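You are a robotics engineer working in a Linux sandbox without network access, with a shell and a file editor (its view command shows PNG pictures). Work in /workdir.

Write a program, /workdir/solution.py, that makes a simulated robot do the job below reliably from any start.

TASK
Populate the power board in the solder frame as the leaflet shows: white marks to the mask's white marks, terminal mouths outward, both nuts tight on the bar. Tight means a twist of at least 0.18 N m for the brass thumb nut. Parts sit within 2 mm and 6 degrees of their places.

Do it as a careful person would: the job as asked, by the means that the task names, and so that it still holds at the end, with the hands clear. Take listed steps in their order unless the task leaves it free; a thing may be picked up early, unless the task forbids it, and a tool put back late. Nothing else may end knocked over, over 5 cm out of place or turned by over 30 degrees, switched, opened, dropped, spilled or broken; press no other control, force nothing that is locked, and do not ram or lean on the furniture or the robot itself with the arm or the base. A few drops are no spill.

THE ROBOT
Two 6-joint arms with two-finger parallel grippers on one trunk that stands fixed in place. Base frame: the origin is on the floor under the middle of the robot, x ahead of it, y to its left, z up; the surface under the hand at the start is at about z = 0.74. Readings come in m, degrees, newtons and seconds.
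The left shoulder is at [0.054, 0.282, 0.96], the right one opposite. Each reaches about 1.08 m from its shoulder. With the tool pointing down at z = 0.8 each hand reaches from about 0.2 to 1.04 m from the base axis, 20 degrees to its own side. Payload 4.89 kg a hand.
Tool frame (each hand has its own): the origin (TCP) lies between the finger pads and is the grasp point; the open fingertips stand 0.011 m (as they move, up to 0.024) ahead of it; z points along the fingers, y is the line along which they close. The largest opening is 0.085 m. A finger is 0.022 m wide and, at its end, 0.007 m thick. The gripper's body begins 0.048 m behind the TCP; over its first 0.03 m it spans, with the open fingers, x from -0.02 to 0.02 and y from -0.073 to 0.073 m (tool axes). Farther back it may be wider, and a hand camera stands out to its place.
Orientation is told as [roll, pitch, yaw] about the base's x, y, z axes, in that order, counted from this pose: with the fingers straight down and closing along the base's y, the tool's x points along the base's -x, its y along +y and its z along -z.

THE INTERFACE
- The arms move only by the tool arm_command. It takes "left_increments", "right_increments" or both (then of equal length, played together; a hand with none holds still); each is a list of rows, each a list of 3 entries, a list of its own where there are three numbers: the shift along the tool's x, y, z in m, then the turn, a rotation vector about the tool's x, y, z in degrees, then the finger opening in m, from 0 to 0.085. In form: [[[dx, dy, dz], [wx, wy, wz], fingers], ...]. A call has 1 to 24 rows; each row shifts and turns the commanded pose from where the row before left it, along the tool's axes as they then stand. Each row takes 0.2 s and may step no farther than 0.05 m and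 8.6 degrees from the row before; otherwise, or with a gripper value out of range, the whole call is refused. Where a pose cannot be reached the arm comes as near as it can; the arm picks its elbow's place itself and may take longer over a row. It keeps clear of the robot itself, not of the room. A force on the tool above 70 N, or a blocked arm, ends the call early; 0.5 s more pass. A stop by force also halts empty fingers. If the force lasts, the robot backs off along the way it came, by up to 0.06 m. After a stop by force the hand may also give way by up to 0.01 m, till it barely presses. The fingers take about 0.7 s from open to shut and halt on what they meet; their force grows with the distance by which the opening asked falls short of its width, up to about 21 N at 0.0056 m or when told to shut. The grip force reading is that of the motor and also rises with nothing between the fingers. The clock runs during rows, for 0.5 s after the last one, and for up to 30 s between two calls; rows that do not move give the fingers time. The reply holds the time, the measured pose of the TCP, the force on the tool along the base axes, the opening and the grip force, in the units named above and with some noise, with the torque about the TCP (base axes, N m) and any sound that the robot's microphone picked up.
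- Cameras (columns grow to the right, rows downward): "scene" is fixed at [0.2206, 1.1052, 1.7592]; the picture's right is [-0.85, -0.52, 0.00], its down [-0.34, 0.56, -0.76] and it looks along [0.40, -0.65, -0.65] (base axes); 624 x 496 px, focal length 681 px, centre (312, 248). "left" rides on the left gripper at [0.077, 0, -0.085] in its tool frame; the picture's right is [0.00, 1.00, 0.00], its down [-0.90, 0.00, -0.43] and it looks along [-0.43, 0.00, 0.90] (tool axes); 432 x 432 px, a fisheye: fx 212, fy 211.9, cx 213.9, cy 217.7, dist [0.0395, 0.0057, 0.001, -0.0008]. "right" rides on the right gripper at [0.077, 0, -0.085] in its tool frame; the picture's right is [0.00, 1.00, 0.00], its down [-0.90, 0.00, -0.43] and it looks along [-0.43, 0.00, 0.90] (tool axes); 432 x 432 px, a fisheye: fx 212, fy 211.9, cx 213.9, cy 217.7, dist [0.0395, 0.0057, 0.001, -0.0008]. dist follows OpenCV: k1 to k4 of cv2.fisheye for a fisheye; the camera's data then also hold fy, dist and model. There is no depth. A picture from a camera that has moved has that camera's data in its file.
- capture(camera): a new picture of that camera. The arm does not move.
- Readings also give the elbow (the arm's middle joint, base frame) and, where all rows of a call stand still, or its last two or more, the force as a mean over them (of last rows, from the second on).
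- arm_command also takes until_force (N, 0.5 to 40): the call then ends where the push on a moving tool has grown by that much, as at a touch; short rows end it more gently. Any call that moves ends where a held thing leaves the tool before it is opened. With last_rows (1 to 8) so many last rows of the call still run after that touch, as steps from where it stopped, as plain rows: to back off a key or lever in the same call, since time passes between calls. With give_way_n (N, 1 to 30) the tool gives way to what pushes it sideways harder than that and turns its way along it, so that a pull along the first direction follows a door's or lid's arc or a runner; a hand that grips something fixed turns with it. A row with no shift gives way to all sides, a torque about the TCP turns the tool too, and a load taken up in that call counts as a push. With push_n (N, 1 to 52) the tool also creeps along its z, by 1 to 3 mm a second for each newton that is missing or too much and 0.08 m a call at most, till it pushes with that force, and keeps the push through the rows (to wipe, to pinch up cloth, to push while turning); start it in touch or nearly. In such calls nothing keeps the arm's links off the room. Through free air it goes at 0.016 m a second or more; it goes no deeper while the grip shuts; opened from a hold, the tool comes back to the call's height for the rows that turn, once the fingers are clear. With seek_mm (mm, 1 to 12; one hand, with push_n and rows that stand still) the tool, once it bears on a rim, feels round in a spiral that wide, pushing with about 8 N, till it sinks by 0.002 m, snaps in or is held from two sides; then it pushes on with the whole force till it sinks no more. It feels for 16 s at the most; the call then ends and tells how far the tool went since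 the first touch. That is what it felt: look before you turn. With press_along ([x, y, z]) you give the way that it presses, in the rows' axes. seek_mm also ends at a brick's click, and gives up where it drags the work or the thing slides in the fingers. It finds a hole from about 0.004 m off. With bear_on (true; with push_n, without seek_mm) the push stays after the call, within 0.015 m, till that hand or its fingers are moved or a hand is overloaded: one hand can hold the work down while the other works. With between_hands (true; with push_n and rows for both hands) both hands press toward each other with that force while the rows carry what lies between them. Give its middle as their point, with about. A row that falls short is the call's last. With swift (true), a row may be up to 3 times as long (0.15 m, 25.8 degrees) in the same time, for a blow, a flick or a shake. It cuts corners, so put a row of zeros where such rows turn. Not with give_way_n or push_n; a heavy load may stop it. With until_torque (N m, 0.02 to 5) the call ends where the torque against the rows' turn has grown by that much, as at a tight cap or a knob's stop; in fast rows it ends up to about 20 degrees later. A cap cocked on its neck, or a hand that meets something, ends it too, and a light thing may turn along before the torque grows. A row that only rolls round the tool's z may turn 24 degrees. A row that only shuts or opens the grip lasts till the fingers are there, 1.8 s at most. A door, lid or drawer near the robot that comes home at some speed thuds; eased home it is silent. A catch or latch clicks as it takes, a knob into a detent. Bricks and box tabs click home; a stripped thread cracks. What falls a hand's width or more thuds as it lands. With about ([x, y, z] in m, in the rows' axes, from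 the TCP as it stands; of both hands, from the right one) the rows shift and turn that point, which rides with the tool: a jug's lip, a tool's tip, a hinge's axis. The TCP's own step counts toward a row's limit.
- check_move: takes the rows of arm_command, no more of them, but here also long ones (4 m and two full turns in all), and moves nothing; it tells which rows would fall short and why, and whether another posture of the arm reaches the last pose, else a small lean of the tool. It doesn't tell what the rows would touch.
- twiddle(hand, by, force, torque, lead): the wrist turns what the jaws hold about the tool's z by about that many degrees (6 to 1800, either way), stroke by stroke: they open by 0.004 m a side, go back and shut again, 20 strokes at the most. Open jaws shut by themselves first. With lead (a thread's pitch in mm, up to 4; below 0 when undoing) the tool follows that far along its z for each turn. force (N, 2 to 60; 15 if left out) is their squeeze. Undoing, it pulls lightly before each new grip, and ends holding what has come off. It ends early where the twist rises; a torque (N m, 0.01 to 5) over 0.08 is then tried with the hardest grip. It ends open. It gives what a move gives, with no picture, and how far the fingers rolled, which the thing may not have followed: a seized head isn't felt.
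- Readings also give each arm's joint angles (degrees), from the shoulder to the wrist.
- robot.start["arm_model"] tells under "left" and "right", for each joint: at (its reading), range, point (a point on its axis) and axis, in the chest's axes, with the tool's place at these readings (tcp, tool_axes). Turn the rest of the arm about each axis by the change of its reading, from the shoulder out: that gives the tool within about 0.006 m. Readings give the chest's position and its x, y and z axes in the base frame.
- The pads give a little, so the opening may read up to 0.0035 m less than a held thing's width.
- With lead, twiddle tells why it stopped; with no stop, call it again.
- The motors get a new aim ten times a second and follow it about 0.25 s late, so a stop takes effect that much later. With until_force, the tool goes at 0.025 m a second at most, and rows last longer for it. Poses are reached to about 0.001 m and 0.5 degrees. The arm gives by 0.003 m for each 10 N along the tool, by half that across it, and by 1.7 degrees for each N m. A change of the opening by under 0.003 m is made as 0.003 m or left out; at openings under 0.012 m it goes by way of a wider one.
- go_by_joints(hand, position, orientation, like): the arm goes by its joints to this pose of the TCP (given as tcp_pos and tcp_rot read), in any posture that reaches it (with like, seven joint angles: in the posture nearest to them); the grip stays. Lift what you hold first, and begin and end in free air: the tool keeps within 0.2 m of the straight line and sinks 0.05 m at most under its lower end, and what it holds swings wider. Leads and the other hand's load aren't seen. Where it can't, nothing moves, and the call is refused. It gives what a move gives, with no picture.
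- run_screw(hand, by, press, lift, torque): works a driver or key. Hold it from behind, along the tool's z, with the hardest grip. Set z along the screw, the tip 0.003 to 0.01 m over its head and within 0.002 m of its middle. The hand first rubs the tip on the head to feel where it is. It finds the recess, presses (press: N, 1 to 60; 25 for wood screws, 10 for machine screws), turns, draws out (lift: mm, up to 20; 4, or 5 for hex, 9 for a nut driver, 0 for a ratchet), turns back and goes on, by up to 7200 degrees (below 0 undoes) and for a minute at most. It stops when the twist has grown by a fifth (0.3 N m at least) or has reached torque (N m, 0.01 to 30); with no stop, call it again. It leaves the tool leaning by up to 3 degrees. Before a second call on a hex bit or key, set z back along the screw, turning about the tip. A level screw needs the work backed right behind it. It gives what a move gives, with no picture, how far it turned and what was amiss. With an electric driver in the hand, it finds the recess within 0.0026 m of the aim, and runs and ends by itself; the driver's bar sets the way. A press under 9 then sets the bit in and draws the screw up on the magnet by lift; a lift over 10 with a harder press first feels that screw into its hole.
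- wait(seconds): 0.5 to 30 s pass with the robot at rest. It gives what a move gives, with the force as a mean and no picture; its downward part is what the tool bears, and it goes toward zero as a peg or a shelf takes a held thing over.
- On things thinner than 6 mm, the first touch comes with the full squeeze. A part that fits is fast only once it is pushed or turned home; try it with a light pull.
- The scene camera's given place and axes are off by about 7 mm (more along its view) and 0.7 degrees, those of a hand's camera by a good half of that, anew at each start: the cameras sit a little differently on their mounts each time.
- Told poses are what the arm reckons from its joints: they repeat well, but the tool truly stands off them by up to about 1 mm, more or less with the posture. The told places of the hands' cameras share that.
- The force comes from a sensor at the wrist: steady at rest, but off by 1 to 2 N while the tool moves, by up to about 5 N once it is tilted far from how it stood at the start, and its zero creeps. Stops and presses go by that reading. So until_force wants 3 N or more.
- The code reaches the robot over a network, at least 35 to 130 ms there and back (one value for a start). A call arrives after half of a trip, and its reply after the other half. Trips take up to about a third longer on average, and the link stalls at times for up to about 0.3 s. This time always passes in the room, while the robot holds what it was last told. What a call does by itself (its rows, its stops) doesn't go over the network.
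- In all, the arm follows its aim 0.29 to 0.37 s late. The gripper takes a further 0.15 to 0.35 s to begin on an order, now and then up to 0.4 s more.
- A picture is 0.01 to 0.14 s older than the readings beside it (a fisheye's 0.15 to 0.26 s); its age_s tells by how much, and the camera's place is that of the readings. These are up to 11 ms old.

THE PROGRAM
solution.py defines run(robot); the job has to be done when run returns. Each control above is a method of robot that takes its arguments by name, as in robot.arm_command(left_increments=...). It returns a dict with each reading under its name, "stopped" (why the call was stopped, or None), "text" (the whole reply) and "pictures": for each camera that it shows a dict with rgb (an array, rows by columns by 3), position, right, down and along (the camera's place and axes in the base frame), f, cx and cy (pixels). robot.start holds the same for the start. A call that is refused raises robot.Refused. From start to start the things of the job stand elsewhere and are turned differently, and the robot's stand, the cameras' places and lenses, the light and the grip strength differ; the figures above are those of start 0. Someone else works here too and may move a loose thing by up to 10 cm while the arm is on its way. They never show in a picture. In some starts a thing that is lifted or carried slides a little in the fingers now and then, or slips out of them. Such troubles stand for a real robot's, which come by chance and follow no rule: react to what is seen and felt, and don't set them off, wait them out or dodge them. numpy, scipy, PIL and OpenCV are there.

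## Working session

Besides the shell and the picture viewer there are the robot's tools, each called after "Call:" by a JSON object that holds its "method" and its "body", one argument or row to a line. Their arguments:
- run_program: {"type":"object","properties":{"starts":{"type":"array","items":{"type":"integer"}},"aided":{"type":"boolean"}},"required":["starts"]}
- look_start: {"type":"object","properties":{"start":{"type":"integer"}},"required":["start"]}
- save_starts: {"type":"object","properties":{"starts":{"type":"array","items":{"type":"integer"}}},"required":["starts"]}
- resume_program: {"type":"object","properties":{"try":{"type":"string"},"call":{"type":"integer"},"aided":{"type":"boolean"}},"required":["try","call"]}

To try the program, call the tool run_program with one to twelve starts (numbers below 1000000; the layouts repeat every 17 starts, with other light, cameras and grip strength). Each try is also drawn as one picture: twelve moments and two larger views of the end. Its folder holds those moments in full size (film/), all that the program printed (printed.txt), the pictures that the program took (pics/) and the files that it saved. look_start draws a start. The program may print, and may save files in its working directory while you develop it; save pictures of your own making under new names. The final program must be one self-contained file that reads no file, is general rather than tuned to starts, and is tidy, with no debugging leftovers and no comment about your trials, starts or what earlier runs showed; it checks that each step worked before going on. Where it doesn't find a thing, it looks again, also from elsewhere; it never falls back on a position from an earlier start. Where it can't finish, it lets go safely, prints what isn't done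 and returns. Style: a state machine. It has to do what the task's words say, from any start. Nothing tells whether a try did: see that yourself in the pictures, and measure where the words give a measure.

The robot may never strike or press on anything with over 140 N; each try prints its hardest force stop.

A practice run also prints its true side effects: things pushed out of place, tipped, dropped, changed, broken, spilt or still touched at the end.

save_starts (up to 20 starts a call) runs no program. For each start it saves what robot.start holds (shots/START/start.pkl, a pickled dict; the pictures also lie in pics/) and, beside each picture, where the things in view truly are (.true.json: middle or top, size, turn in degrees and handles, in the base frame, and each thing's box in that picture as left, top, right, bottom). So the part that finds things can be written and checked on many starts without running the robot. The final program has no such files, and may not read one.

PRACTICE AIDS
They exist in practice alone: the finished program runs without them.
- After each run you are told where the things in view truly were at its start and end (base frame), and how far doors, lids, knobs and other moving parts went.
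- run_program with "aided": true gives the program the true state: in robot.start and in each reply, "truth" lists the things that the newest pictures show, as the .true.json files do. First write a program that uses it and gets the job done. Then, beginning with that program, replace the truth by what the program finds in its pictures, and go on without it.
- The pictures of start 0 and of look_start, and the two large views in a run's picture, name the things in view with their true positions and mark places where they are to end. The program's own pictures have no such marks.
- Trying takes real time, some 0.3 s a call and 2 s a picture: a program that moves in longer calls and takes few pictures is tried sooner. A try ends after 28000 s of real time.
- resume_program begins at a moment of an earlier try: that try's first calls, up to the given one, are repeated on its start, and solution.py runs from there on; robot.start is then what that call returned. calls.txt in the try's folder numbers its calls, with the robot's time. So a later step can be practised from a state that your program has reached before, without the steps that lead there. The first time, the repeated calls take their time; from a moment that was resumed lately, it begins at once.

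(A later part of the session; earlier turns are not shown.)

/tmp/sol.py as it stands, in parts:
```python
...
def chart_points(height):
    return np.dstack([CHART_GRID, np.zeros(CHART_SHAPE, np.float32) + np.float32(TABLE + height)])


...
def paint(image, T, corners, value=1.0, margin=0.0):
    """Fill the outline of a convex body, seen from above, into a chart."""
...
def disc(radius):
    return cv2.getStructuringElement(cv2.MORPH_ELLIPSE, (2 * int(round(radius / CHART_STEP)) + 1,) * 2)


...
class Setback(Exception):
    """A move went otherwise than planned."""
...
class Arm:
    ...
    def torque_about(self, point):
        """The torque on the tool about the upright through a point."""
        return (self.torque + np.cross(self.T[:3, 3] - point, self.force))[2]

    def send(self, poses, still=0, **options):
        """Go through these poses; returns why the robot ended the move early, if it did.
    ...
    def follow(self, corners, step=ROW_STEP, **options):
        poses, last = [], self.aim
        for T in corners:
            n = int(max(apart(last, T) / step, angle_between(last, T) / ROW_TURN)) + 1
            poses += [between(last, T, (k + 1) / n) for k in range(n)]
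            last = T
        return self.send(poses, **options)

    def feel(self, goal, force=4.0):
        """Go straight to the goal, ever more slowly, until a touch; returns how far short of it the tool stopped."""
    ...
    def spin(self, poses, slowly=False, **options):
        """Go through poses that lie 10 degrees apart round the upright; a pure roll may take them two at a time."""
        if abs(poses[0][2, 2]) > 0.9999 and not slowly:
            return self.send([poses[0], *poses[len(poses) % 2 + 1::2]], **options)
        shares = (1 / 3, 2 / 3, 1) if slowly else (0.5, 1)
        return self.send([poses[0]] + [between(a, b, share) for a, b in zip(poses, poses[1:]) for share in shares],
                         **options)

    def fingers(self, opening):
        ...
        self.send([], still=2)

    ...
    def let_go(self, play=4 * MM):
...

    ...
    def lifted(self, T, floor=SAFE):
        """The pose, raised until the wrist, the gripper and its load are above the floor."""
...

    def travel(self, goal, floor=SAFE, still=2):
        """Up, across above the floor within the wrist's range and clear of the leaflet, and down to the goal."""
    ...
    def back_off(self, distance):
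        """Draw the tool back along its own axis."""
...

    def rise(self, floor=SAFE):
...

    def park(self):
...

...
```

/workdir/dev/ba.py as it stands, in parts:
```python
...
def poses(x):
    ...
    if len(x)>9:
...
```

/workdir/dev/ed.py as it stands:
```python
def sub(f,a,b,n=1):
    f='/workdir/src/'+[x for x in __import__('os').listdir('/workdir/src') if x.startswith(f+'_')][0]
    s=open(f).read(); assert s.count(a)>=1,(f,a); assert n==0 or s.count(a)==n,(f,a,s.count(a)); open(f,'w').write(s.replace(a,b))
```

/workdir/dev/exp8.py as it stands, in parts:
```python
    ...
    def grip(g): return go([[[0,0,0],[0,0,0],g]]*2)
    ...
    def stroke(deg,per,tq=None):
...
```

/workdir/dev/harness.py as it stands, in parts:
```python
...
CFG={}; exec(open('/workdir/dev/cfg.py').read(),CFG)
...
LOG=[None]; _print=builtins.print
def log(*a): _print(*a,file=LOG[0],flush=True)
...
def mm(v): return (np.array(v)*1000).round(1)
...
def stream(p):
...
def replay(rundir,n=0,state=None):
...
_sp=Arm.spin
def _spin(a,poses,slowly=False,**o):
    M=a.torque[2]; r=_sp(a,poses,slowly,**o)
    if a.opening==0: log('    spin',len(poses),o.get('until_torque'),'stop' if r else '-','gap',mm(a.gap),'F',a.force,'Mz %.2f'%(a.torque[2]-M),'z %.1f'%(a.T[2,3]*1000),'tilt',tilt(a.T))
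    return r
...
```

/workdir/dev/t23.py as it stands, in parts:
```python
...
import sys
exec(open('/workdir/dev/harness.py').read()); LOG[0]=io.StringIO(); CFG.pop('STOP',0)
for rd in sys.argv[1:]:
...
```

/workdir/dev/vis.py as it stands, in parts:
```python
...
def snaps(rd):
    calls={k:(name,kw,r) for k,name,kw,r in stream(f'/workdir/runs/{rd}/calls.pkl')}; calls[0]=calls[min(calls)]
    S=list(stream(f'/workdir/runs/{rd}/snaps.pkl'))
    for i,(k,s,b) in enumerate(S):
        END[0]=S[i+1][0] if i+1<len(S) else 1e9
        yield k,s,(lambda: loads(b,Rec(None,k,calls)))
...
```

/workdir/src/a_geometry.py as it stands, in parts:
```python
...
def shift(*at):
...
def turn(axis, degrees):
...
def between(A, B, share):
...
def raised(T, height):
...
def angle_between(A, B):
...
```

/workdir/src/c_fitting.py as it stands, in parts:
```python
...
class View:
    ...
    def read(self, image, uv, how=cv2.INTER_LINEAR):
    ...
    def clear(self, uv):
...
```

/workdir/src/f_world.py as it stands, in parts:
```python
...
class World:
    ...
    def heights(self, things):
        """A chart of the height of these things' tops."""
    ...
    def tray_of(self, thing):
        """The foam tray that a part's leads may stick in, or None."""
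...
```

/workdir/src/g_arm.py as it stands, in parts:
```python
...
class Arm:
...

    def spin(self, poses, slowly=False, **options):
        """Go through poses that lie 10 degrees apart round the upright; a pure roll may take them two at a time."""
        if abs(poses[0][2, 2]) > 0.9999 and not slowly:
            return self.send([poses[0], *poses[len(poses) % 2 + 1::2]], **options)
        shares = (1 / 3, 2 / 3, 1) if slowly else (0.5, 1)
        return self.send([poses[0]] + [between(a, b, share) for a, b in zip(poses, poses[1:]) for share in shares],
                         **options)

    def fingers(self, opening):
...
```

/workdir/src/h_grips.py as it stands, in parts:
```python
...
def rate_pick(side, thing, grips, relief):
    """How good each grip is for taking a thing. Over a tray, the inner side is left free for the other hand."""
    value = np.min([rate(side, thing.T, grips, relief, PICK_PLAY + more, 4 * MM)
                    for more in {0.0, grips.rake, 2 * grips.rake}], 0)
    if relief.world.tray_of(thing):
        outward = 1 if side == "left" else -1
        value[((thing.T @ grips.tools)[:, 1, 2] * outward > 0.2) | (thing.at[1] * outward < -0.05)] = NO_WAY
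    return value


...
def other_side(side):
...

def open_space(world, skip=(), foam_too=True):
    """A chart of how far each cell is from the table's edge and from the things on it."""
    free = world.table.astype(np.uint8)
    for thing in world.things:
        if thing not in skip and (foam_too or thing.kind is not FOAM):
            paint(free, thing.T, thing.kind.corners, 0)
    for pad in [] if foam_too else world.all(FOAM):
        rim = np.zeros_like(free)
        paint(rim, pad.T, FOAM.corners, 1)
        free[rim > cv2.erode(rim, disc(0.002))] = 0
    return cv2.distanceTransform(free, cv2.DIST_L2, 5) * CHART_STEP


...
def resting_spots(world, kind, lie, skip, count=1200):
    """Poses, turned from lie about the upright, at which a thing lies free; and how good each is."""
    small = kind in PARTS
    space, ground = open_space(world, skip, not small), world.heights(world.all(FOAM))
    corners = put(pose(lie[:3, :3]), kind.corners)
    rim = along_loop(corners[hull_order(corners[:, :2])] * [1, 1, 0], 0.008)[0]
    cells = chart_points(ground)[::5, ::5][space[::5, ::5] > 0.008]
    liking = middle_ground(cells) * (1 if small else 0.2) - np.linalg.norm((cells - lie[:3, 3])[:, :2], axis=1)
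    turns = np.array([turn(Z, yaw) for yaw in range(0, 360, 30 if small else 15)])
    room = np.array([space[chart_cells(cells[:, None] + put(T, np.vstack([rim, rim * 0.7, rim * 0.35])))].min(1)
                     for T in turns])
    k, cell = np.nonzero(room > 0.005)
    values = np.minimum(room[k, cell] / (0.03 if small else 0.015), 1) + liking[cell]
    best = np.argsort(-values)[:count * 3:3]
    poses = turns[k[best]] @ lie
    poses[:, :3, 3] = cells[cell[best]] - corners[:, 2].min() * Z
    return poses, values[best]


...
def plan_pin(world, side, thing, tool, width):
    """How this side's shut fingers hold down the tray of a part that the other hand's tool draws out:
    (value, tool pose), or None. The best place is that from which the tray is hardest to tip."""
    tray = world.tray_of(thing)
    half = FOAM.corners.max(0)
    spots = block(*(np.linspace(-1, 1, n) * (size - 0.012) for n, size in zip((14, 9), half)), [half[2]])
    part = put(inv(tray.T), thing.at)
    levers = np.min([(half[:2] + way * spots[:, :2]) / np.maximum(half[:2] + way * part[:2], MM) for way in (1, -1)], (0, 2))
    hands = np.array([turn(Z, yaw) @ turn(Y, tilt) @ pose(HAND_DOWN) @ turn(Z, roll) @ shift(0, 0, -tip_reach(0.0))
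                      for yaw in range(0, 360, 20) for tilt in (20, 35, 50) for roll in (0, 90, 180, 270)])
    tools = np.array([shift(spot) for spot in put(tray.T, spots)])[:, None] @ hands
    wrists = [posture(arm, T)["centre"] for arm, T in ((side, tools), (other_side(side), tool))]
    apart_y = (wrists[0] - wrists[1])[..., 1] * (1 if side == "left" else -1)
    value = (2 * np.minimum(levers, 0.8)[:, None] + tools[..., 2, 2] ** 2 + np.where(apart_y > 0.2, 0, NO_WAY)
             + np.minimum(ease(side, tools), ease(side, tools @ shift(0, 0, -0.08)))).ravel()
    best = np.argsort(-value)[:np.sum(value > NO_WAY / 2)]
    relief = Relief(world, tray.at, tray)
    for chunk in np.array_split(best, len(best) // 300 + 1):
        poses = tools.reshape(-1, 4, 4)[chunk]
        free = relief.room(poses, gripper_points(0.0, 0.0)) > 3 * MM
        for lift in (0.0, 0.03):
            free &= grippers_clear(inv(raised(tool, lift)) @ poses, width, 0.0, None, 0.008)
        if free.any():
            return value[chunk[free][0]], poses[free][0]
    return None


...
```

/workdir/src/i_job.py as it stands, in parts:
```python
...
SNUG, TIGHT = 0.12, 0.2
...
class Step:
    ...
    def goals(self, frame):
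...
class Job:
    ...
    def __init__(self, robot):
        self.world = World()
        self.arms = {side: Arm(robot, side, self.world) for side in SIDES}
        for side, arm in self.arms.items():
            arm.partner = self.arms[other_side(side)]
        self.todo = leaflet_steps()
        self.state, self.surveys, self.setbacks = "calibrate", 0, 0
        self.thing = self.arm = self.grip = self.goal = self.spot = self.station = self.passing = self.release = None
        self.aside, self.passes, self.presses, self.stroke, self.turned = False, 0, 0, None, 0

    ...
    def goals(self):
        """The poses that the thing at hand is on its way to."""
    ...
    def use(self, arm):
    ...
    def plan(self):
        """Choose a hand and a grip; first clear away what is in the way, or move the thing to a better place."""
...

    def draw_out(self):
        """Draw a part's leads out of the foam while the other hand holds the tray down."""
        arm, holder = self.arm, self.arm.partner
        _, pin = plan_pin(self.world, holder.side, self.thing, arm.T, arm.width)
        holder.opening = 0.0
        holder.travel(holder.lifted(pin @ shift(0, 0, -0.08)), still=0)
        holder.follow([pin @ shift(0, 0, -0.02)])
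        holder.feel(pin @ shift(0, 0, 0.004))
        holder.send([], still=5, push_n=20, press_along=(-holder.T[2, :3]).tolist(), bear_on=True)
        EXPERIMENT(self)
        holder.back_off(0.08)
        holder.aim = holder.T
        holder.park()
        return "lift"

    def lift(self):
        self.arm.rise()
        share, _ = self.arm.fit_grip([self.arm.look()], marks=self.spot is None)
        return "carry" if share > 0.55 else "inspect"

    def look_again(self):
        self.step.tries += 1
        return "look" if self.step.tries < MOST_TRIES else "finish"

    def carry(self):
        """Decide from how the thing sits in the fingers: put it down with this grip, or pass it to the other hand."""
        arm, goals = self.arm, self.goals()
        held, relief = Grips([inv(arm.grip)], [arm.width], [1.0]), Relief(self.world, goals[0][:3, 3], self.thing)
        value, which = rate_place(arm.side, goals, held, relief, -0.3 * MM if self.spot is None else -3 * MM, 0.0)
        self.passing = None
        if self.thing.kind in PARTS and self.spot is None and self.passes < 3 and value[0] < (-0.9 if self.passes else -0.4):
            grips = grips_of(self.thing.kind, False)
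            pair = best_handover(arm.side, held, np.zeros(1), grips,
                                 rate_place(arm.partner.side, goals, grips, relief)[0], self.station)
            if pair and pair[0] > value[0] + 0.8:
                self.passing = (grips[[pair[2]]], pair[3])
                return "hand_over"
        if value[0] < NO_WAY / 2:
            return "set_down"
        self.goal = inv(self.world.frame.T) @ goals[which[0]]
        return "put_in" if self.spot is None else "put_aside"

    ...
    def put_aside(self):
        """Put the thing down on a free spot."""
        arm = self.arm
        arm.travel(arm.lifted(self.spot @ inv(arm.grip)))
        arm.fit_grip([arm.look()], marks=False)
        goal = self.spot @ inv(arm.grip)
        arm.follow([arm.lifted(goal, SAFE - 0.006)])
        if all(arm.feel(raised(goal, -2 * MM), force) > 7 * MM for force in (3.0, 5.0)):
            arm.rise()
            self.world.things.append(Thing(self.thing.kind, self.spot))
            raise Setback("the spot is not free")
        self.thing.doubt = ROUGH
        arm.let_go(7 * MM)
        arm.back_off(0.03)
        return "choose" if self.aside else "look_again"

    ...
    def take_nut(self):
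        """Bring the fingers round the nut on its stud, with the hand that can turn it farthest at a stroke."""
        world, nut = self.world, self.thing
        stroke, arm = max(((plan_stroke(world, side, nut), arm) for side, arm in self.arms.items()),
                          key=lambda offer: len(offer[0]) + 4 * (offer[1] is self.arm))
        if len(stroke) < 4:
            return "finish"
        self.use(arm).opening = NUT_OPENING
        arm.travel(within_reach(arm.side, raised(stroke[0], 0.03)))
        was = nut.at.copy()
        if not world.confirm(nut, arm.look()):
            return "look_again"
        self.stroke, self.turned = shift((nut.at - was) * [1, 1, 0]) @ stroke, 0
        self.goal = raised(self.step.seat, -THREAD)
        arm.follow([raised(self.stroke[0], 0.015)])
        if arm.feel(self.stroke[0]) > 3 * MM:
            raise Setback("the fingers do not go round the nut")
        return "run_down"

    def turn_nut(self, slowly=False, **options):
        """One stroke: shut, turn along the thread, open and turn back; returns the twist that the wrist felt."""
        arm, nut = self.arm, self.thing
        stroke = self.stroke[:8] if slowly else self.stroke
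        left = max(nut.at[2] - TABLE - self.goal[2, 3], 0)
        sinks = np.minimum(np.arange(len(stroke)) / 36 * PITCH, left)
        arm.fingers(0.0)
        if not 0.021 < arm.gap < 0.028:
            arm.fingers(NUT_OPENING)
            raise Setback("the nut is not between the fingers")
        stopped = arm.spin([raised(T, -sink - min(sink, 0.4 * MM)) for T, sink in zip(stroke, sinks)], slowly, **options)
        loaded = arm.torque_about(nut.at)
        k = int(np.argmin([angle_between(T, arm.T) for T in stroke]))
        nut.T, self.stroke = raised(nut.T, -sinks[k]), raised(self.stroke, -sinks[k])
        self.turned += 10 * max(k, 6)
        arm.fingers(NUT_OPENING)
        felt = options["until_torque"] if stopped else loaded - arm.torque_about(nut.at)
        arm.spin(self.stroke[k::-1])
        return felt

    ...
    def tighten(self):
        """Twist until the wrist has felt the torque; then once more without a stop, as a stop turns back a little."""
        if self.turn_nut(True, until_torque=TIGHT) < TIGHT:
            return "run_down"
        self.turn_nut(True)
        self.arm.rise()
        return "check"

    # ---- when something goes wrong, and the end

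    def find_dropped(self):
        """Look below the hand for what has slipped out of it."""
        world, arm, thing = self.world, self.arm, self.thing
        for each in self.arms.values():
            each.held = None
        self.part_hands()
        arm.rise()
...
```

```bash
cd /workdir; python3 - <<'P'
exec(open('/workdir/dev/ed.py').read())
s=open('/workdir/src/i_job.py').read()
a=s.index('    def draw_out(self):'); b=s.index('    def lift(self):')
sub('i',s[a:b],'''    def draw_out(self):
        """Draw a part's leads out of the foam with a steady pull, while the other hand holds the tray down."""
        arm, holder = self.arm, self.arm.partner
        pin = plan_pin(self.world, holder.side, self.thing, arm.T, arm.width)
        if pin is None:
            return "lift"
        (tool, lever), idle, pulls = pin, arm.force[2], [0.0]
        holder.opening = 0.0
        holder.travel(holder.lifted(tool @ shift(0, 0, -0.08)), still=0)
        holder.follow([tool @ shift(0, 0, -0.025)])
        holder.feel(tool @ shift(0, 0, 0.004))
        try:
            holder.send([], still=5, push_n=min(17 / lever, 48), press_along=(-holder.T[2, :3]).tolist(), bear_on=True)
            while len(pulls) < 40 and (len(pulls) < 4 or max(pulls[-3:]) > 4.5):
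                step = np.clip((11 + 0.2 * len(pulls) - pulls[-1]) * 0.3, -1, 2.5) * MM
                arm.send([raised(arm.aim, step)], still=14 if pulls[-1] > 4.5 else 3)
                pulls.append(idle - arm.force[2])
        finally:
            holder.back_off(0.08)
            holder.aim = holder.T
            holder.park()
        if max(pulls[-3:]) > 4.5:
            arm.let_go()
            arm.rise()
            return "look_again"
        return "lift"

''')
sub('h','''    (value, tool pose), or None. The best place is that from which the tray is hardest to tip."""''','''    (tool pose, the share of its push that holds against the pull), or None."""''')
sub('h','''            return value[chunk[free][0]], poses[free][0]''','''            return poses[free][0], levers[chunk[free][0] // len(hands)]''')
sub('h','''    value = (2 * np.minimum(levers, 0.8)[:, None] + tools[..., 2, 2] ** 2''','''    value = (np.log(np.minimum(levers, 0.7))[:, None] + 0.6 * tools[..., 2, 2] ** 2''')
P
cat > dev/cfg.py <<'P'
CROPS=True
RESUME=('025_start7',75,'draw_out')
STOP=lambda j,name,rob: j.setbacks>2 or name in('carry',)
P
cat > /tmp/pl.sh <<'P'
cd /workdir; R=$(ls runs | tail -1); cat runs/$R/log.txt | cut -c1-150; python3 dev/t18.py $R 0 999 | cut -c1-110 | awk '{print $1,$2,$3,$4,$5,$6,$7,$8,$9,$10,$11,$12,$13,$14,$15,$16}' | sed 's/M \[.*//' 
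P
```

```text
(no output)
```

Call:
{"method": "resume_program", "body": {
  "try": "025_start7",
  "call": 75
}}

```text
start 7: the program ran to its end; ended at 234 s after 19 calls; force stops 0; side effects: pb small capacitor is still touched; picture: runs/030_start7/film.png
truly, at the start (base frame, m): solder frame middle [0.872, 0.061, 0.769], turned -86.0 degrees; blue transformer middle [0.608, 0.38, 0.756], turned 166.0 degrees; large black capacitor middle [0.632, 0.254, 0.752], turned 17.0 degrees; large black capacitor middle [0.639, -0.089, 0.753], turned 13.0 degrees; upright copper choke middle [0.627, -0.237, 0.748], turned 130.0 degrees; red film capacitor middle [0.598, -0.282, 0.746], turned 136.0 degrees; red film capacitor middle [0.649, 0.215, 0.746], turned 24.0 degrees; purple capacitor middle [0.684, -0.273, 0.763], turned -120.0 degrees; purple capacitor middle [0.731, 0.514, 0.749], turned -43.0 degrees; black relay middle [0.633, 0.175, 0.753], turned 28.0 degrees; black relay middle [0.674, 0.024, 0.753], turned -137.0 degrees; grey terminal block middle [0.941, 0.274, 0.747], turned -178.0 degrees; grey terminal block middle [0.709, -0.404, 0.747], turned 36.0 degrees; bare power board middle [0.925, 0.434, 0.757], turned 128.0 degrees; brown placement mask middle [0.929, -0.362, 0.757], turned -164.0 degrees; blue hold-down bar middle [0.738, 0.084, 0.747], turned -97.0 degrees
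truly, at the end (base frame, m): solder frame middle [0.872, 0.061, 0.769], turned -86.0 degrees; blue transformer middle [0.608, 0.38, 0.756], turned 166.0 degrees; large black capacitor middle [0.632, 0.254, 0.752], turned 17.0 degrees; large black capacitor middle [0.639, -0.089, 0.753], turned 13.0 degrees; upright copper choke middle [0.627, -0.237, 0.748], turned 130.0 degrees; red film capacitor middle [0.598, -0.282, 0.746], turned 136.0 degrees; red film capacitor middle [0.649, 0.215, 0.746], turned 24.0 degrees; purple capacitor middle [0.684, -0.273, 0.826], turned -119.0 degrees; purple capacitor middle [0.731, 0.514, 0.749], turned -43.0 degrees; black relay middle [0.633, 0.175, 0.753], turned 28.0 degrees; black relay middle [0.674, 0.024, 0.753], turned -137.0 degrees; grey terminal block middle [0.941, 0.274, 0.747], turned -178.0 degrees; grey terminal block middle [0.709, -0.404, 0.747], turned 36.0 degrees; bare power board middle [0.925, 0.434, 0.757], turned 128.0 degrees; brown placement mask middle [0.929, -0.362, 0.757], turned -164.0 degrees; blue hold-down bar middle [0.738, 0.084, 0.747], turned -97.0 degrees
left ['purple capacitor'] setbacks 0 {} real 58 cpu 1
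```

```bash
bash /tmp/pl.sh; cd /workdir; sed -i "s/RESUME=.*/RESUME=('024_start11',64,'draw_out')/" dev/cfg.py
```

```text
#75 t180 DRAW_OUT purple capacitor
    #78 left {'until_force': 4.0} F[1.3, 0.0, 1.0] row 7 (left hand): the force on the tool changed by as much as was asked; the commanded pose now li
    feel short 11.0
    fit_grip right 1 share 0.97 move [ 0.  0. -0.] [-2.3  0.2  8.7] off [0. 0. 0.] gap 17.5
STOP stop rule
76 18 g0 [ 741.1 -169.7 835.7] [ -0.3 -35. -119.9] F [ 1.1 0. -0.4]
77 2 g0 [ 725.2 -197. 791. ] [ -0.3 -35. -119.9] F [ 1.1 -0.3
78 11 g0 [ 720.1 -205.9 777.2] [ -0.3 -35. -119.9] F [1.3 0. 1. ]
79 5 g0 [ 720.2 -205.6 776.9] [ -0.1 -35.6 -120. ] F [-7.3 4.2 28.9]
80 4 g0 [ 684.7 -277.9 784.1] [ 0.2 12.6 -75.6] F [ 3.3 -1.3 -4.7]
81 4 g0 [ 684.7 -277.9 784.2] [ 0.2 12.5 -75.6] F [ 4.5 -1.3 -9.7]
82 15 g0 [ 684.6 -277.9 784.6] [ 0.2 12.5 -75.7] F [ 5.1 -1.4 -10.9]
83 15 g0 [ 684.5 -278. 785.1] [ 0.2 12.5 -75.6] F [ 4.8 -1.1 -10.9]
84 15 g0 [ 684.5 -278. 785.4] [ 0.2 12.5 -75.6] F [ 4.6 -1.4 -9.8]
85 15 g0 [ 684.4 -278. 785.9] [ 0.3 12.5 -75.6] F [ 4.9 -1.5 -11.6]
86 15 g0 [ 684.4 -278. 786.3] [ 0.3 12.5 -75.6] F [ 5. -1.5 -13.9]
87 15 g0 [ 684.5 -277.8 786.8] [ 0.3 12.5 -75.6] F [ 4.5 -1.2 -12.8]
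88 15 g0 [ 684.7 -277.8 791. ] [ 0.1 12.7 -75.6] F [-0.7 -0.3 -0.8]
89 4 g0 [ 685. -278.1 793.8] [ 0.1 12.7 -75.6] F [-1.2 -0.1 -1. ]
90 4 g0 [ 684.4 -277.9 796.2] [ 0.1 12.7 -75.6] F [-1. 0.2 -1.3] M
91 6 g0 [ 742.6 -166.4 828.5] [ -0.1 -35.1 -120.1] F [ 0.5 -0.1 -0.3]
92 19 g0 [ 548.4 478.5 1002. ] [-0.1 0.1 0.1] F [ 0.4 -0.6 0.
93 6 g0 [ 685.1 -278.3 847.6] [ 0.1 12.7 -75.6] F [-0.5 -0.1 -1.2] M
```

Call:
{"method": "resume_program", "body": {
  "try": "024_start11",
  "call": 64
}}

```text
start 11: the program ran to its end; ended at 190 s after 15 calls; force stops 0; side effects: pb transformer is still touched; picture: runs/031_start11/film.png
truly, at the start (base frame, m): solder frame middle [0.895, 0.186, 0.769], turned 87.0 degrees; blue transformer middle [0.771, 0.534, 0.763], turned 83.0 degrees; large black capacitor middle [0.633, 0.43, 0.752], turned 87.0 degrees; large black capacitor middle [0.65, 0.029, 0.753], turned 23.0 degrees; upright copper choke middle [0.666, -0.253, 0.753], turned 54.0 degrees; red film capacitor middle [0.614, -0.201, 0.746], turned -52.0 degrees; red film capacitor middle [0.768, 0.157, 0.746], turned 163.0 degrees; purple capacitor middle [0.729, -0.278, 0.749], turned -50.0 degrees; purple capacitor middle [0.654, 0.59, 0.749], turned -55.0 degrees; black relay middle [0.626, 0.512, 0.753], turned 13.0 degrees; black relay middle [0.863, -0.027, 0.753], turned 108.0 degrees; grey terminal block middle [0.622, 0.348, 0.747], turned -11.0 degrees; grey terminal block middle [0.754, 0.035, 0.747], turned -136.0 degrees; bare power board middle [0.941, 0.547, 0.757], turned 8.0 degrees; brown placement mask middle [0.93, -0.272, 0.757], turned -123.0 degrees; blue hold-down bar middle [0.71, 0.15, 0.747], turned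 -90.0 degrees
truly, at the end (base frame, m): solder frame middle [0.895, 0.186, 0.769], turned 87.0 degrees; blue transformer middle [0.771, 0.534, 0.829], turned 84.0 degrees; large black capacitor middle [0.625, 0.428, 0.752], turned 81.0 degrees; large black capacitor middle [0.65, 0.029, 0.753], turned 23.0 degrees; upright copper choke middle [0.666, -0.253, 0.753], turned 54.0 degrees; red film capacitor middle [0.614, -0.201, 0.746], turned -52.0 degrees; red film capacitor middle [0.768, 0.157, 0.746], turned 163.0 degrees; purple capacitor middle [0.729, -0.278, 0.749], turned -50.0 degrees; purple capacitor middle [0.654, 0.59, 0.749], turned -55.0 degrees; black relay middle [0.626, 0.512, 0.753], turned 13.0 degrees; black relay middle [0.863, -0.027, 0.753], turned 108.0 degrees; grey terminal block middle [0.622, 0.348, 0.747], turned -11.0 degrees; grey terminal block middle [0.754, 0.035, 0.747], turned -136.0 degrees; bare power board middle [0.941, 0.547, 0.757], turned 8.0 degrees; brown placement mask middle [0.93, -0.272, 0.757], turned -123.0 degrees; blue hold-down bar middle [0.71, 0.15, 0.747], turned -90.0 degrees
left ['transformer'] setbacks 0 {} real 34 cpu 1
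```

```bash
bash /tmp/pl.sh
```

```text
#64 t152 DRAW_OUT transformer
    #68 right {'until_force': 4.0} F[1.2, 1.4, 1.0] row 5 (right hand): the force on the tool changed by as much as was asked; the commanded pose now 
    feel short 19.3
    fit_grip left 1 share 0.96 move [-0.7 -0.3  0.3] [ 0.7 -0.2 -0.7] off [0. 0. 0.] gap 33.2
STOP stop rule
65 23 g0 [664.1 359.5 833.2] [ -0.4 -49.7 60.3] F [ 0.7 0.8 -0.1] M
66 3 g0 [665.3 359.3 832.7] [ -0.4 -49.9 60.4] F [ 1.4 0.7 -0.1] M
67 2 g0 [686. 394.7 779.9] [ -0.3 -49.7 60.4] F [ 1.1 1.3 -0.5] M
68 11 g0 [690. 401.6 774.8] [ -0.3 -50. 60.4] F [1.2 1.4 1. ] M
69 5 g0 [690.5 402.4 773.6] [ -1.1 -52.4 61.1] F [-0.2 0.3 40.2] 
70 4 g0 [770.5 534.5 793.6] [ 1.8 -1.5 -5.8] F [ 3.9 4.6 -4.5] M
71 15 g0 [770.3 534.6 794. ] [ 1.7 -1.4 -5.8] F [ 2.9 3. -6.3]
72 15 g0 [770.2 534.3 794.8] [ 1.9 -1.6 -5.8] F [ 4.4 4.6 -7.8] M
73 15 g0 [770.3 533.5 799.8] [ 1.4 -1.5 -6.2] F [-0.3 0.4 -0.9] 
74 4 g0 [770.3 533.9 801.7] [ 1.4 -1.5 -6.2] F [-0.1 0.1 -1.3] 
75 4 g0 [770.9 533.9 804.6] [ 1.4 -1.5 -6.2] F [-0.4 0.4 -1.1] 
76 6 g0 [659.6 347.9 796.2] [ -0.4 -49.9 60.4] F [ 1.4 1.3 -0.4] M
77 23 g0 [ 549.7 -479.5 999.5] [ 0.2 0.2 -0.2] F [ 0.7 0.8 -0.6]
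78 6 g0 [771.2 533.2 858.8] [ 1.3 -1.4 -6.3] F [ 0.3 0.3 -1.4] M
```

```bash
cd /workdir; sed -i "s/RESUME=.*/RESUME=('024_start4',65,'draw_out')/" dev/cfg.py
```

```text
(no output)
```

Call:
{"method": "resume_program", "body": {
  "try": "024_start4",
  "call": 65
}}

```text
start 4: the program ran to its end; ended at 204 s after 15 calls; force stops 0; side effects: pb relay is still touched; picture: runs/032_start4/film.png
truly, at the start (base frame, m): solder frame middle [0.895, 0.15, 0.769], turned -90.0 degrees; blue transformer middle [1.045, 0.265, 0.756], turned 60.0 degrees; large black capacitor middle [1.021, 0.341, 0.752], turned 162.0 degrees; large black capacitor middle [0.678, -0.159, 0.753], turned 24.0 degrees; upright copper choke middle [0.854, -0.178, 0.757], turned -78.0 degrees; red film capacitor middle [0.857, -0.064, 0.746], turned -127.0 degrees; red film capacitor middle [0.654, 0.375, 0.746], turned -160.0 degrees; purple capacitor middle [1.03, -0.005, 0.749], turned -6.0 degrees; purple capacitor middle [0.678, 0.097, 0.749], turned -52.0 degrees; black relay middle [0.698, 0.287, 0.753], turned 91.0 degrees; black relay middle [0.797, -0.224, 0.76], turned 158.0 degrees; grey terminal block middle [0.662, 0.441, 0.747], turned 17.0 degrees; grey terminal block middle [0.659, -0.071, 0.747], turned -41.0 degrees; bare power board middle [0.969, 0.483, 0.757], turned -74.0 degrees; brown placement mask middle [0.994, -0.165, 0.757], turned -118.0 degrees; blue hold-down bar middle [0.767, 0.177, 0.747], turned -90.0 degrees
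truly, at the end (base frame, m): solder frame middle [0.895, 0.15, 0.769], turned -90.0 degrees; blue transformer middle [1.045, 0.265, 0.756], turned 60.0 degrees; large black capacitor middle [1.021, 0.341, 0.752], turned 162.0 degrees; large black capacitor middle [0.678, -0.159, 0.753], turned 24.0 degrees; upright copper choke middle [0.854, -0.178, 0.757], turned -78.0 degrees; red film capacitor middle [0.857, -0.064, 0.746], turned -127.0 degrees; red film capacitor middle [0.654, 0.375, 0.746], turned -160.0 degrees; purple capacitor middle [1.03, -0.005, 0.749], turned -6.0 degrees; purple capacitor middle [0.678, 0.097, 0.749], turned -52.0 degrees; black relay middle [0.698, 0.287, 0.753], turned 91.0 degrees; black relay middle [0.798, -0.225, 0.821], turned 159.0 degrees; grey terminal block middle [0.662, 0.441, 0.747], turned 17.0 degrees; grey terminal block middle [0.659, -0.071, 0.747], turned -41.0 degrees; bare power board middle [0.969, 0.483, 0.757], turned -74.0 degrees; brown placement mask middle [0.994, -0.165, 0.757], turned -118.0 degrees; blue hold-down bar middle [0.767, 0.177, 0.747], turned -90.0 degrees
left ['relay'] setbacks 0 {} real 36 cpu 1
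```

```bash
bash /tmp/pl.sh; cd /workdir; sed -i "s/RESUME=.*/RESUME=('025_start16',66,'draw_out')/" dev/cfg.py
```

```text
#65 t166 DRAW_OUT relay
    #68 left {'until_force': 4.0} F[0.7, -2.0, 1.4] row 5 (left hand): the force on the tool changed by as much as was asked; the commanded pose now l
    feel short 19.7
    fit_grip right 1 share 0.59 move [0. 0. 0.] [-0.  0.  0.] off [0. 0. 0.] gap 14.4
STOP stop rule
66 17 g0 [ 729.9 -111.7 836.3] [ -0.2 -49.8 -59.8] F [ 0.3 -2.1 1.8]
67 2 g0 [ 750.9 -147.9 782.4] [ -0.4 -49.9 -59.8] F [ 0.5 -2.2 1.2]
68 11 g0 [ 754.1 -154.2 776.1] [ -0.4 -50. -59.7] F [ 0.7 -2. 1.4]
69 5 g0 [ 754.5 -153.7 774.8] [ 0.1 -51.1 -60.2] F [-3.9 -0.3 23.3] M
70 4 g0 [ 797.1 -223.2 781.5] [ -2.3 -1.1 -21. ] F [ 1.9 -0.4
71 15 g0 [ 797.5 -223.4 783.3] [ -2.1 -1.1 -21.2] F [ 1.7 -1.6 -5.6]
72 15 g0 [ 797.1 -223.6 785.2] [ -2. -0.9 -21.6] F [ 0.6 -1.5 -4.1]
73 15 g0 [ 797.4 -223.1 786.5] [ -2.1 -0.9 -21.4] F [-1.4 -1.7 -4.1] M
74 15 g0 [ 797.9 -223.2 790.8] [ -1.8 -1.1 -21.2] F [0.2 0.1 2. ]
75 4 g0 [ 797.2 -223.6 792.5] [ -1.9 -1. -21.2] F [-0.6 0.2 -0.9] M
76 4 g0 [ 796.8 -223.4 794.9] [ -1.9 -1. -21.2] F [-0.5 0. -0.5] M
77 6 g0 [ 723.8 -100.8 812.5] [ -0.4 -50. -59.7] F [ 0.9 -1.8 1.3]
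78 18 g0 [ 550.3 479.6 1001.6] [-0.1 0. -0.2] F [ 0.2 0.1 -0.4] M
79 6 g0 [ 797.3 -223.5 846.5] [ -1.9 -1. -21.2] F [ 0.3 0.3 -0.4]
```

Call:
{"method": "resume_program", "body": {
  "try": "025_start16",
  "call": 66
}}

```text
start 16: the program ran to its end; ended at 168 s after 2 calls; force stops 0; side effects: pb tray was pushed out of place; pb choke is still touched; picture: runs/033_start16/film.png
truly, at the start (base frame, m): solder frame middle [0.84, -0.027, 0.769], turned -93.0 degrees; blue transformer middle [0.823, 0.463, 0.756], turned -160.0 degrees; large black capacitor middle [0.813, 0.335, 0.752], turned -90.0 degrees; large black capacitor middle [0.747, -0.423, 0.753], turned 20.0 degrees; upright copper choke middle [0.688, -0.196, 0.765], turned -69.0 degrees; red film capacitor middle [0.669, -0.422, 0.746], turned 97.0 degrees; red film capacitor middle [0.731, 0.411, 0.746], turned -19.0 degrees; purple capacitor middle [0.973, -0.191, 0.749], turned 88.0 degrees; purple capacitor middle [0.71, 0.16, 0.749], turned -19.0 degrees; black relay middle [0.756, 0.5, 0.753], turned -47.0 degrees; black relay middle [0.617, -0.295, 0.753], turned 137.0 degrees; grey terminal block middle [0.633, -0.041, 0.747], turned 79.0 degrees; grey terminal block middle [0.778, -0.461, 0.747], turned 43.0 degrees; bare power board middle [1.012, 0.329, 0.757], turned 6.0 degrees; brown placement mask middle [0.94, -0.361, 0.757], turned 169.0 degrees; blue hold-down bar middle [0.69, -0.029, 0.747], turned 91.0 degrees
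truly, at the end (base frame, m): solder frame middle [0.84, -0.027, 0.769], turned -93.0 degrees; blue transformer middle [0.823, 0.463, 0.756], turned -160.0 degrees; large black capacitor middle [0.747, -0.423, 0.753], turned 20.0 degrees; upright copper choke middle [0.687, -0.196, 0.83], turned -68.0 degrees; red film capacitor middle [0.669, -0.422, 0.746], turned 97.0 degrees; red film capacitor middle [0.731, 0.411, 0.746], turned -19.0 degrees; purple capacitor middle [0.973, -0.191, 0.749], turned 88.0 degrees; purple capacitor middle [0.71, 0.16, 0.749], turned -19.0 degrees; black relay middle [0.756, 0.5, 0.753], turned -47.0 degrees; black relay middle [0.617, -0.295, 0.753], turned 137.0 degrees; grey terminal block middle [0.633, -0.041, 0.747], turned 79.0 degrees; grey terminal block middle [0.778, -0.461, 0.747], turned 43.0 degrees; bare power board middle [1.012, 0.329, 0.757], turned 6.0 degrees; brown placement mask middle [0.94, -0.361, 0.757], turned 169.0 degrees; blue hold-down bar middle [0.69, -0.029, 0.747], turned 91.0 degrees; brass thumb nut middle [0.626, -0.131, 0.748], turned -123.0 degrees
left ['choke'] setbacks 0 {} real 3 cpu 1
```

```bash
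bash /tmp/pl.sh; cut -c1-170 /tmp/reg1.txt | grep -E "MISS|WRONG|ERR|choose|m0\.|m1\.[01]"
```

```text
#66 t166 DRAW_OUT choke
    fit_grip right 1 share 0.81 move [-0.  0.  0.] [-0.  -0.1 -0. ] off [0. 0. 0.] gap 9.2
STOP stop rule
67 6 g0 [ 687.7 -198.3 862. ] [ 0.8 2.4 -68.5] F [ 0.2 -0.1
3_7 404 look -> choose | 
3_7 428 look -> plan | purpl m1.47 s0.1 ERR[-0.  0.  5.]
3_8 359 look -> plan | purpl m1.73 s0.8 WRONG-choke
3_10 164 look -> plan | nut m1.68 s0.4 new | large m1.57 s1.2 new | relay~ m1.03 s0.0 new
3_10 287 look -> plan | film  m1.83 s1.6 new | large~ m0.99 s0.3 new
3_11 120 look -> choose | purpl m1.64 s0.2 | choke m1.49 s2.0
3_11 464 look -> plan | trans m1.83 s1.0 WRONG-large
3_11 677 look -> plan | termi m1.79 s0.1 ERR[-1. -5.  1.]
3_11 724 look -> plan | termi m1.68 s0.5 WRONG-large
```

```bash
cd /workdir; python3 - <<'P'
exec(open('/workdir/dev/ed.py').read())
sub('h','''    """How good each grip is for taking a thing. Over a tray, the inner side is left free for the other hand."""''','''    """How good each grip is for taking a thing. Over a tray, the other hand must be able to hold that down."""''')
sub('h','''        outward = 1 if side == "left" else -1
        value[((thing.T @ grips.tools)[:, 1, 2] * outward > 0.2) | (thing.at[1] * outward < -0.05)] = NO_WAY
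''','''        tools = thing.T @ grips.tools
        value[tools[:, 1, 2] * (1 if side == "left" else -1) > 0.2] = NO_WAY
        pin = plan_pin(relief.world, other_side(side), thing, tools[np.argmax(value)], grips.widths[np.argmax(value)])
        value += 4 * min(pin[1] - 0.5, 0) if pin else NO_WAY
''')
sub('i','''        if max(pulls[-3:]) > 4.5:
            arm.let_go()
            arm.rise()
            return "look_again"
        return "lift"
''','''        if max(pulls[-3:]) > 4.5:
            arm.let_go()
        arm.rise()
        return "inspect" if arm.held else "look_again"
''')
P
cat > /tmp/t.py <<'P'
exec(open('/workdir/dev/harness.py').read()); LOG[0]=io.StringIO(); CFG.pop('STOP')
for rd in ('025_start7','024_start11','024_start4','025_start16'):
    n=[k for k,s,b in stream(f'runs/{rd}/snaps.pkl') if s=='plan'][-1]
    j=replay(rd,n,'plan'); w=j.world; t=j.thing; Arm.park=lambda a:None
    t0=time.time(); r=j.plan(); tool=t.T@j.grip.tools[0]; pin=plan_pin(w,j.arm.partner.side,t,tool,j.grip.widths[0])
    _print(rd,r,j.arm.side,tool[:3,2].round(2),'tray',mm(w.tray_of(t).at),pin and (mm(pin[0][:3,3]),pin[0][:3,2].round(2),pin[1].round(2)),round(time.time()-t0,1))
P
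python3 /tmp/t.py
```

```text
025_start7 pick right [-0.05  0.22 -0.97] tray [ 722.  -229.1  741.4] (array([ 724.6, -209.4,  772.3]), array([-0.1 , -0.56, -0.82]), np.float64(0.61)) 8.8
024_start11 pick left [ 0.03  0.03 -1.  ] tray [719.6 445.8 740.4] (array([697.1, 413. , 766.9]), array([ 0.38,  0.66, -0.64]), np.float64(0.39)) 3.9
024_start4 pick right [ 0.01 -0.03 -1.  ] tray [ 769. -139.  740.] (array([ 761.8, -164.3,  766.6]), array([ 0.38, -0.66, -0.64]), np.float64(0.71)) 6.6
025_start16 pick left [ 0.18 -0.43 -0.88] tray [ 718.3 -289.8  740.9] (array([ 705.5, -256.5,  774.7]), array([ 0.06,  0.34, -0.94]), np.float64(0.71)) 4.5
```

```bash
cd /workdir; python3 - <<'P'
exec(open('/workdir/dev/ed.py').read())
sub('h','''def open_space(world, skip=(), foam_too=True):''','''def open_space(world, skip):''')
sub('h','''        if thing not in skip and (foam_too or thing.kind is not FOAM):
            paint(free, thing.T, thing.kind.corners, 0)
    for pad in [] if foam_too else world.all(FOAM):
        rim = np.zeros_like(free)
        paint(rim, pad.T, FOAM.corners, 1)
        free[rim > cv2.erode(rim, disc(0.002))] = 0
''','''        if thing not in skip:
            paint(free, thing.T, thing.kind.corners, 0)
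''')
sub('h','''    small = kind in PARTS
    space, ground = open_space(world, skip, not small), world.heights(world.all(FOAM))
''','''    small, space = kind in PARTS, open_space(world, skip)
''')
sub('h','cells = chart_points(ground)[::5, ::5]','cells = chart_points(0.0)[::5, ::5]')
P
grep -n "open_space" src/*.py; grep -n "spin\b\|spin " runs/023_start8/log.txt | cut -c1-130 | head -60; grep -n "TIGHTEN\|TAKE_NUT" runs/023_start8/log.txt
```

```text
src/h_grips.py:256:def open_space(world, skip):
src/h_grips.py:273:    space = open_space(world, [thing for thing in world.things if thing.kind is not FRAME])
src/h_grips.py:280:    small, space = kind in PARTS, open_space(world, skip)
532:    spin 31 0.12 - gap 25.2 F [-0.7  3.1  1.8] Mz 0.03 z 824.3 tilt 0
533:    spin 31 0.12 - gap 25.2 F [-1.1  0.6  1.2] Mz 0.03 z 823.4 tilt 0
535:    spin 31 0.12 stop gap 25.2 F [-0.6  0.1 -1.7] Mz 0.01 z 822.9 tilt 0
537:    spin 8 0.2 - gap 25.2 F [-5.1 -1.1 -2.1] Mz 0.04 z 822.7 tilt 0
538:    spin 31 0.12 - gap 25.9 F [0.2 3.1 0.8] Mz 0.00 z 822.8 tilt 0
539:    spin 31 0.12 - gap 25.9 F [-1.1  1.2  0.8] Mz 0.00 z 821.8 tilt 0
540:    spin 31 0.12 - gap 25.9 F [-4.2  1.1  0.4] Mz 0.00 z 820.1 tilt 0
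542:    spin 31 0.12 stop gap 25.9 F [-0.5  0.3 -1.6] Mz -0.02 z 820.3 tilt 0
545:    spin 8 0.2 stop gap 25.9 F [-0.3  1.4 -1.7] Mz -0.01 z 820.2 tilt 0
546:    spin 8 None - gap 25.9 F [-4.3 -1.7 -1.5] Mz -0.02 z 820.0 tilt 0
571:    spin 31 0.12 - gap 25.2 F [-0.1  1.2  1.4] Mz 0.01 z 824.5 tilt 0
573:    spin 31 0.12 stop gap 25.2 F [-0.7  1.1 -1.3] Mz -0.06 z 824.4 tilt 0
575:    spin 8 0.2 - gap 25.6 F [-4.   2.9 -1.1] Mz 0.03 z 824.3 tilt 0
577:    spin 31 0.12 stop gap 25.2 F [-1.6  2.2 -2.5] Mz 0.01 z 823.5 tilt 0
579:    spin 8 0.2 - gap 25.9 F [-3.9  2.8 -1.7] Mz 0.02 z 823.4 tilt 0
580:    spin 31 0.12 - gap 25.2 F [ 0.3 -0.4 -1.7] Mz 0.01 z 822.4 tilt 0
582:    spin 31 0.12 stop gap 25.2 F [-1.   0.  -1.7] Mz 0.02 z 821.9 tilt 0
584:    spin 8 0.2 - gap 25.9 F [-4.6 -0.5 -0.7] Mz 0.04 z 821.4 tilt 0
585:    spin 31 0.12 - gap 25.2 F [-4.7  2.4 -1.3] Mz 0.00 z 821.0 tilt 0
586:    spin 31 0.12 - gap 25.2 F [-0.7  3.9  1.6] Mz 0.01 z 820.4 tilt 0
588:    spin 31 0.12 stop gap 25.2 F [-1.2  2.  -1.6] Mz -0.36 z 818.9 tilt 0
591:    spin 8 0.2 stop gap 25.2 F [-1.   0.8 -1.3] Mz -0.23 z 818.9 tilt 0
592:    spin 8 None - gap 25.2 F [-6.6  4.4 -0.8] Mz 0.44 z 819.0 tilt 0
529:#702 t1422 TAKE_NUT nut
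536:#719 t1461 TIGHTEN nut
543:#739 t1509 TIGHTEN nut
568:#770 t1574 TAKE_NUT nut
574:#782 t1598 TIGHTEN nut
578:#790 t1620 TIGHTEN nut
583:#802 t1651 TIGHTEN nut
589:#818 t1694 TIGHTEN nut
```

```bash
cd /workdir; python3 - <<'P'
exec(open('/workdir/dev/ed.py').read())
s=open('/workdir/src/i_job.py').read()
a=s.index('    def turn_nut(self, slowly=False, **options):'); b=s.index('    # ---- when something goes wrong')
sub('i',s[a:b],'''    def shut_on_nut(self):
        self.arm.fingers(0.0)
        if not 0.021 < self.arm.gap < 0.028:
            self.arm.fingers(NUT_OPENING)
            raise Setback("the nut is not between the fingers")

    def sinkings(self):
        """How far the nut goes down its thread up to each pose of a stroke."""
        return np.minimum(np.arange(len(self.stroke)) / 36 * PITCH, max(self.thing.at[2] - TABLE - self.goal[2, 3], 0))

    def turn_back(self):
        """With open fingers, go back to the beginning of the stroke, as much lower as the nut has sunk."""
        k = int(np.argmin([angle_between(T, self.arm.T) for T in self.stroke]))
        sunk = self.sinkings()[k]
        self.thing.T, self.stroke = raised(self.thing.T, -sunk), raised(self.stroke, -sunk)
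        self.turns += k / 36
        self.arm.spin(self.stroke[k::-1])

    def run_down(self):
        """Turn the nut on by one stroke, or until the twist rises."""
        if self.turns > 12:
            self.arm.rise()
            return "look_again"
        self.shut_on_nut()
        way = [raised(T, -sink - min(sink, 0.4 * MM)) for T, sink in zip(self.stroke, self.sinkings())]
        snug = self.arm.spin(way, until_torque=SNUG)
        self.arm.fingers(NUT_OPENING)
        self.turn_back()
        return "tighten" if snug or self.turns > THREAD / PITCH + 0.3 else "run_down"

    def tighten(self):
        """Turn on over two corners of the nut in small steps, and read the twist at rest after each."""
        arm, axis = self.arm, shift(self.thing.at)
        readings = [arm.torque_about(self.thing.at)]
        self.shut_on_nut()
        for angle in np.linspace(0, 60, 10)[1:]:
            arm.follow([axis @ turn(Z, -angle) @ inv(axis) @ self.stroke[0]], still=1)
            readings.append(arm.torque_about(self.thing.at))
        arm.fingers(NUT_OPENING)
        readings.append(arm.torque_about(self.thing.at))
        twists = np.sort(readings - np.linspace(readings[0], readings[-1], len(readings)))
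        if twists[-1] >= (TIGHT if self.turns < 9 else TIGHT - 0.04) and twists[-2] > SNUG:
            arm.rise()
            return "check"
        self.turn_back()
        return "run_down"

''')
sub('i','self.stroke, self.turned = shift','self.stroke, self.turns = shift')
sub('i','self.stroke, self.turned = False, 0, 0, None, 0','self.stroke, self.turns = False, 0, 0, None, 0')
sub('i','if len(stroke) < 4:','if len(stroke) < 7:')
sub('g','''    def spin(self, poses, slowly=False, **options):''','''    def spin(self, poses, **options):''')
sub('g','''        if abs(poses[0][2, 2]) > 0.9999 and not slowly:
            return self.send([poses[0], *poses[len(poses) % 2 + 1::2]], **options)
        shares = (1 / 3, 2 / 3, 1) if slowly else (0.5, 1)
        return self.send([poses[0]] + [between(a, b, share) for a, b in zip(poses, poses[1:]) for share in shares],
                         **options)
''','''        if abs(poses[0][2, 2]) > 0.9999:
            return self.send([poses[0], *poses[len(poses) % 2 + 1::2]], **options)
        return self.send([poses[0]] + [between(a, b, share) for a, b in zip(poses, poses[1:]) for share in (0.5, 1)],
                         **options)
''')
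# 3: partner parks
sub('i','''        arm, goals = self.arm, self.goals()
''','''        arm, goals = self.use(self.arm), self.goals()
''')
sub('i','''        """Put the thing down on a free spot."""
        arm = self.arm
''','''        """Put the thing down on a free spot."""
        arm = self.use(self.arm)
''')
# 4: put aside
sub('i','''        if all(arm.feel(raised(goal, -2 * MM), force) > 7 * MM for force in (3.0, 5.0)):
            arm.rise()
''','''        if all(arm.feel(raised(goal, -2 * MM), force) > (10 + 8 * self.refusals) * MM for force in (3.0, 5.0)):
            self.refusals += 1
            arm.rise()
''')
sub('i','''        self.thing.doubt = ROUGH
        arm.let_go(7 * MM)''','''        self.thing.doubt, self.refusals = ROUGH, 0
        arm.let_go(7 * MM)''')
sub('i','''        self.state, self.surveys, self.setbacks = "calibrate", 0, 0
''','''        self.state, self.surveys, self.setbacks, self.refusals = "calibrate", 0, 0, 0
''')
P
python3 - <<'P'
s=open('/workdir/dev/harness.py').read()
s=s.replace("def _spin(a,poses,slowly=False,**o):\n    M=a.torque[2]; r=_sp(a,poses,slowly,**o)","def _spin(a,poses,**o):\n    M=a.torque[2]; r=_sp(a,poses,**o)")
s+='''
_ta=Arm.torque_about; TW=[]
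def _tq(a,p):
    r=_ta(a,p); TW.append(r)
    if len(TW)==11: log('    twists',(TW-np.linspace(TW[0],TW[-1],11)).round(2),'idle %.2f %.2f'%(TW[0],TW[-1])); TW.clear()
    return r
Arm.torque_about=_tq
'''
open('/workdir/dev/harness.py','w').write(s)
P
sed -n 30,75p runs/023_start9/log.txt | grep -v identify | cut -c1-190; python3 dev/sum.py 023_start9 | cut -c1-700
```

```text
      frame@[867. 106. 740.] z[0. 0. 1.] x[ 0.24 -0.97  0.  ] m1.00 s0.0 
      foam@[ 727. -194.  741.] z[0. 0. 1.] x[ 0.05  1.   -0.  ] m1.00 s0.0 
      foam@[720. 388. 741.] z[-0.    0.01  1.  ] x[ 0.01  1.   -0.01] m1.00 s0.0 
      bar@[712. 124. 744.] z[0. 0. 1.] x[ 0.03  1.   -0.  ] m1.00 s0.0 
      mask@[ 943. -237.  741.] z[ 0.01 -0.    1.  ] x[ 1.    0.03 -0.01] m1.00 s0.0 
      board@[960. 470. 741.] z[0. 0. 1.] x[ 0.01  1.   -0.  ] m1.00 s0.0
#51 t87 CHOOSE board
#51 t87 LOOK board
    fit_large board 3 0.92 [-0.6  0.9 -0.1] yaw 0.07
#57 t129 PLAN board
    plan left tilt 0 w [20.] merit [1.5] spot None
#57 t129 PICK board
    confirm True [ 0.5 -0.6  0.2]
    feel short -0.1
    shut True gap 20.1 width 20.0 F [-0.4  0.5  0.1]
    fit_grip left 1 share 0.94 move [-0.1 -0.  -0.2] [ 0.1 -0.1  0. ] off [0. 0. 0.] gap 20.1
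#65 t151 CARRY board
#65 t151 PUT_IN board
    fit_grip left 1 share 0.88 move [-0.2  0.3 -1. ] [0.  0.2 0.3] off [0. 0. 0.] gap 20.1
    #70 left {'until_force': 4.0} F[0.0, 0.1, -0.9] row 17 (left hand): the force on the tool changed by as much as was asked; the commanded pose now lies on the row's line, as far along as 
    feel short 3.6
    seat True off [0.5 0.2 2.1] F [ 0.   0.1 -0.9] tilt 0
#72 t166 CHECK board
    fit_large frame 1 0.97 [-0.2 -0.2  0.8] yaw -0.09
    sits 1 1.3mm 0.4deg [-0.1  0.4  0. ] [ 0.1 -1.3 -1.5] s9.00
#73 t166 CHOOSE mask
#73 t166 LOOK mask
    fit_large mask 3 0.65 [ 0.   0.9 -0.3] yaw 0.04
#80 t183 PLAN mask
    plan right tilt 20 w [20.] merit [1.5] spot None
#80 t183 PICK mask
    confirm True [ 0.4  1.1 -0.1]
    feel short -0.3
    shut True gap 19.5 width 20.0 F [0.2 0.8 0.9]
    fit_grip right 1 share 0.72 move [ 0.8 -0.3 -0.2] [-0.1  0.   0.1] off [0. 0. 0.] gap 19.5
#88 t209 CARRY mask
#88 t209 PUT_IN mask
    fit_grip right 1 share 0.59 move [0.2 0.  0. ] [-0.  0.  0.] off [0. 0. 0.] gap 19.5
    #92 right {'until_force': 4.0} F[0.5, 0.9, -3.4] row 8 (right hand): the force on the tool changed by as much as was asked; the commanded pose now lies on the row's line, as far along as
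023_start9 t 264  |board#0 CAL#0 |board#51 lpic |mask#73 lpi! FINDFRAME#93 i <Setback in state put_in: the arm fell short> RECOVER#102 i <Setback in state put_in: the arm fell short> RECOVER#107 i <Setback in state put_in: the arm fell short> RECOVER#112 i <Setback in state put_in: the arm fell short> RECOVER#117 i <Setback in state put_in: the arm fell short> RECOVER#120 i <Setback in state put_in: the arm fell short> RECOVER#123 i <Setback in state put_in: the arm fell short> <STOP stop rule>  
```

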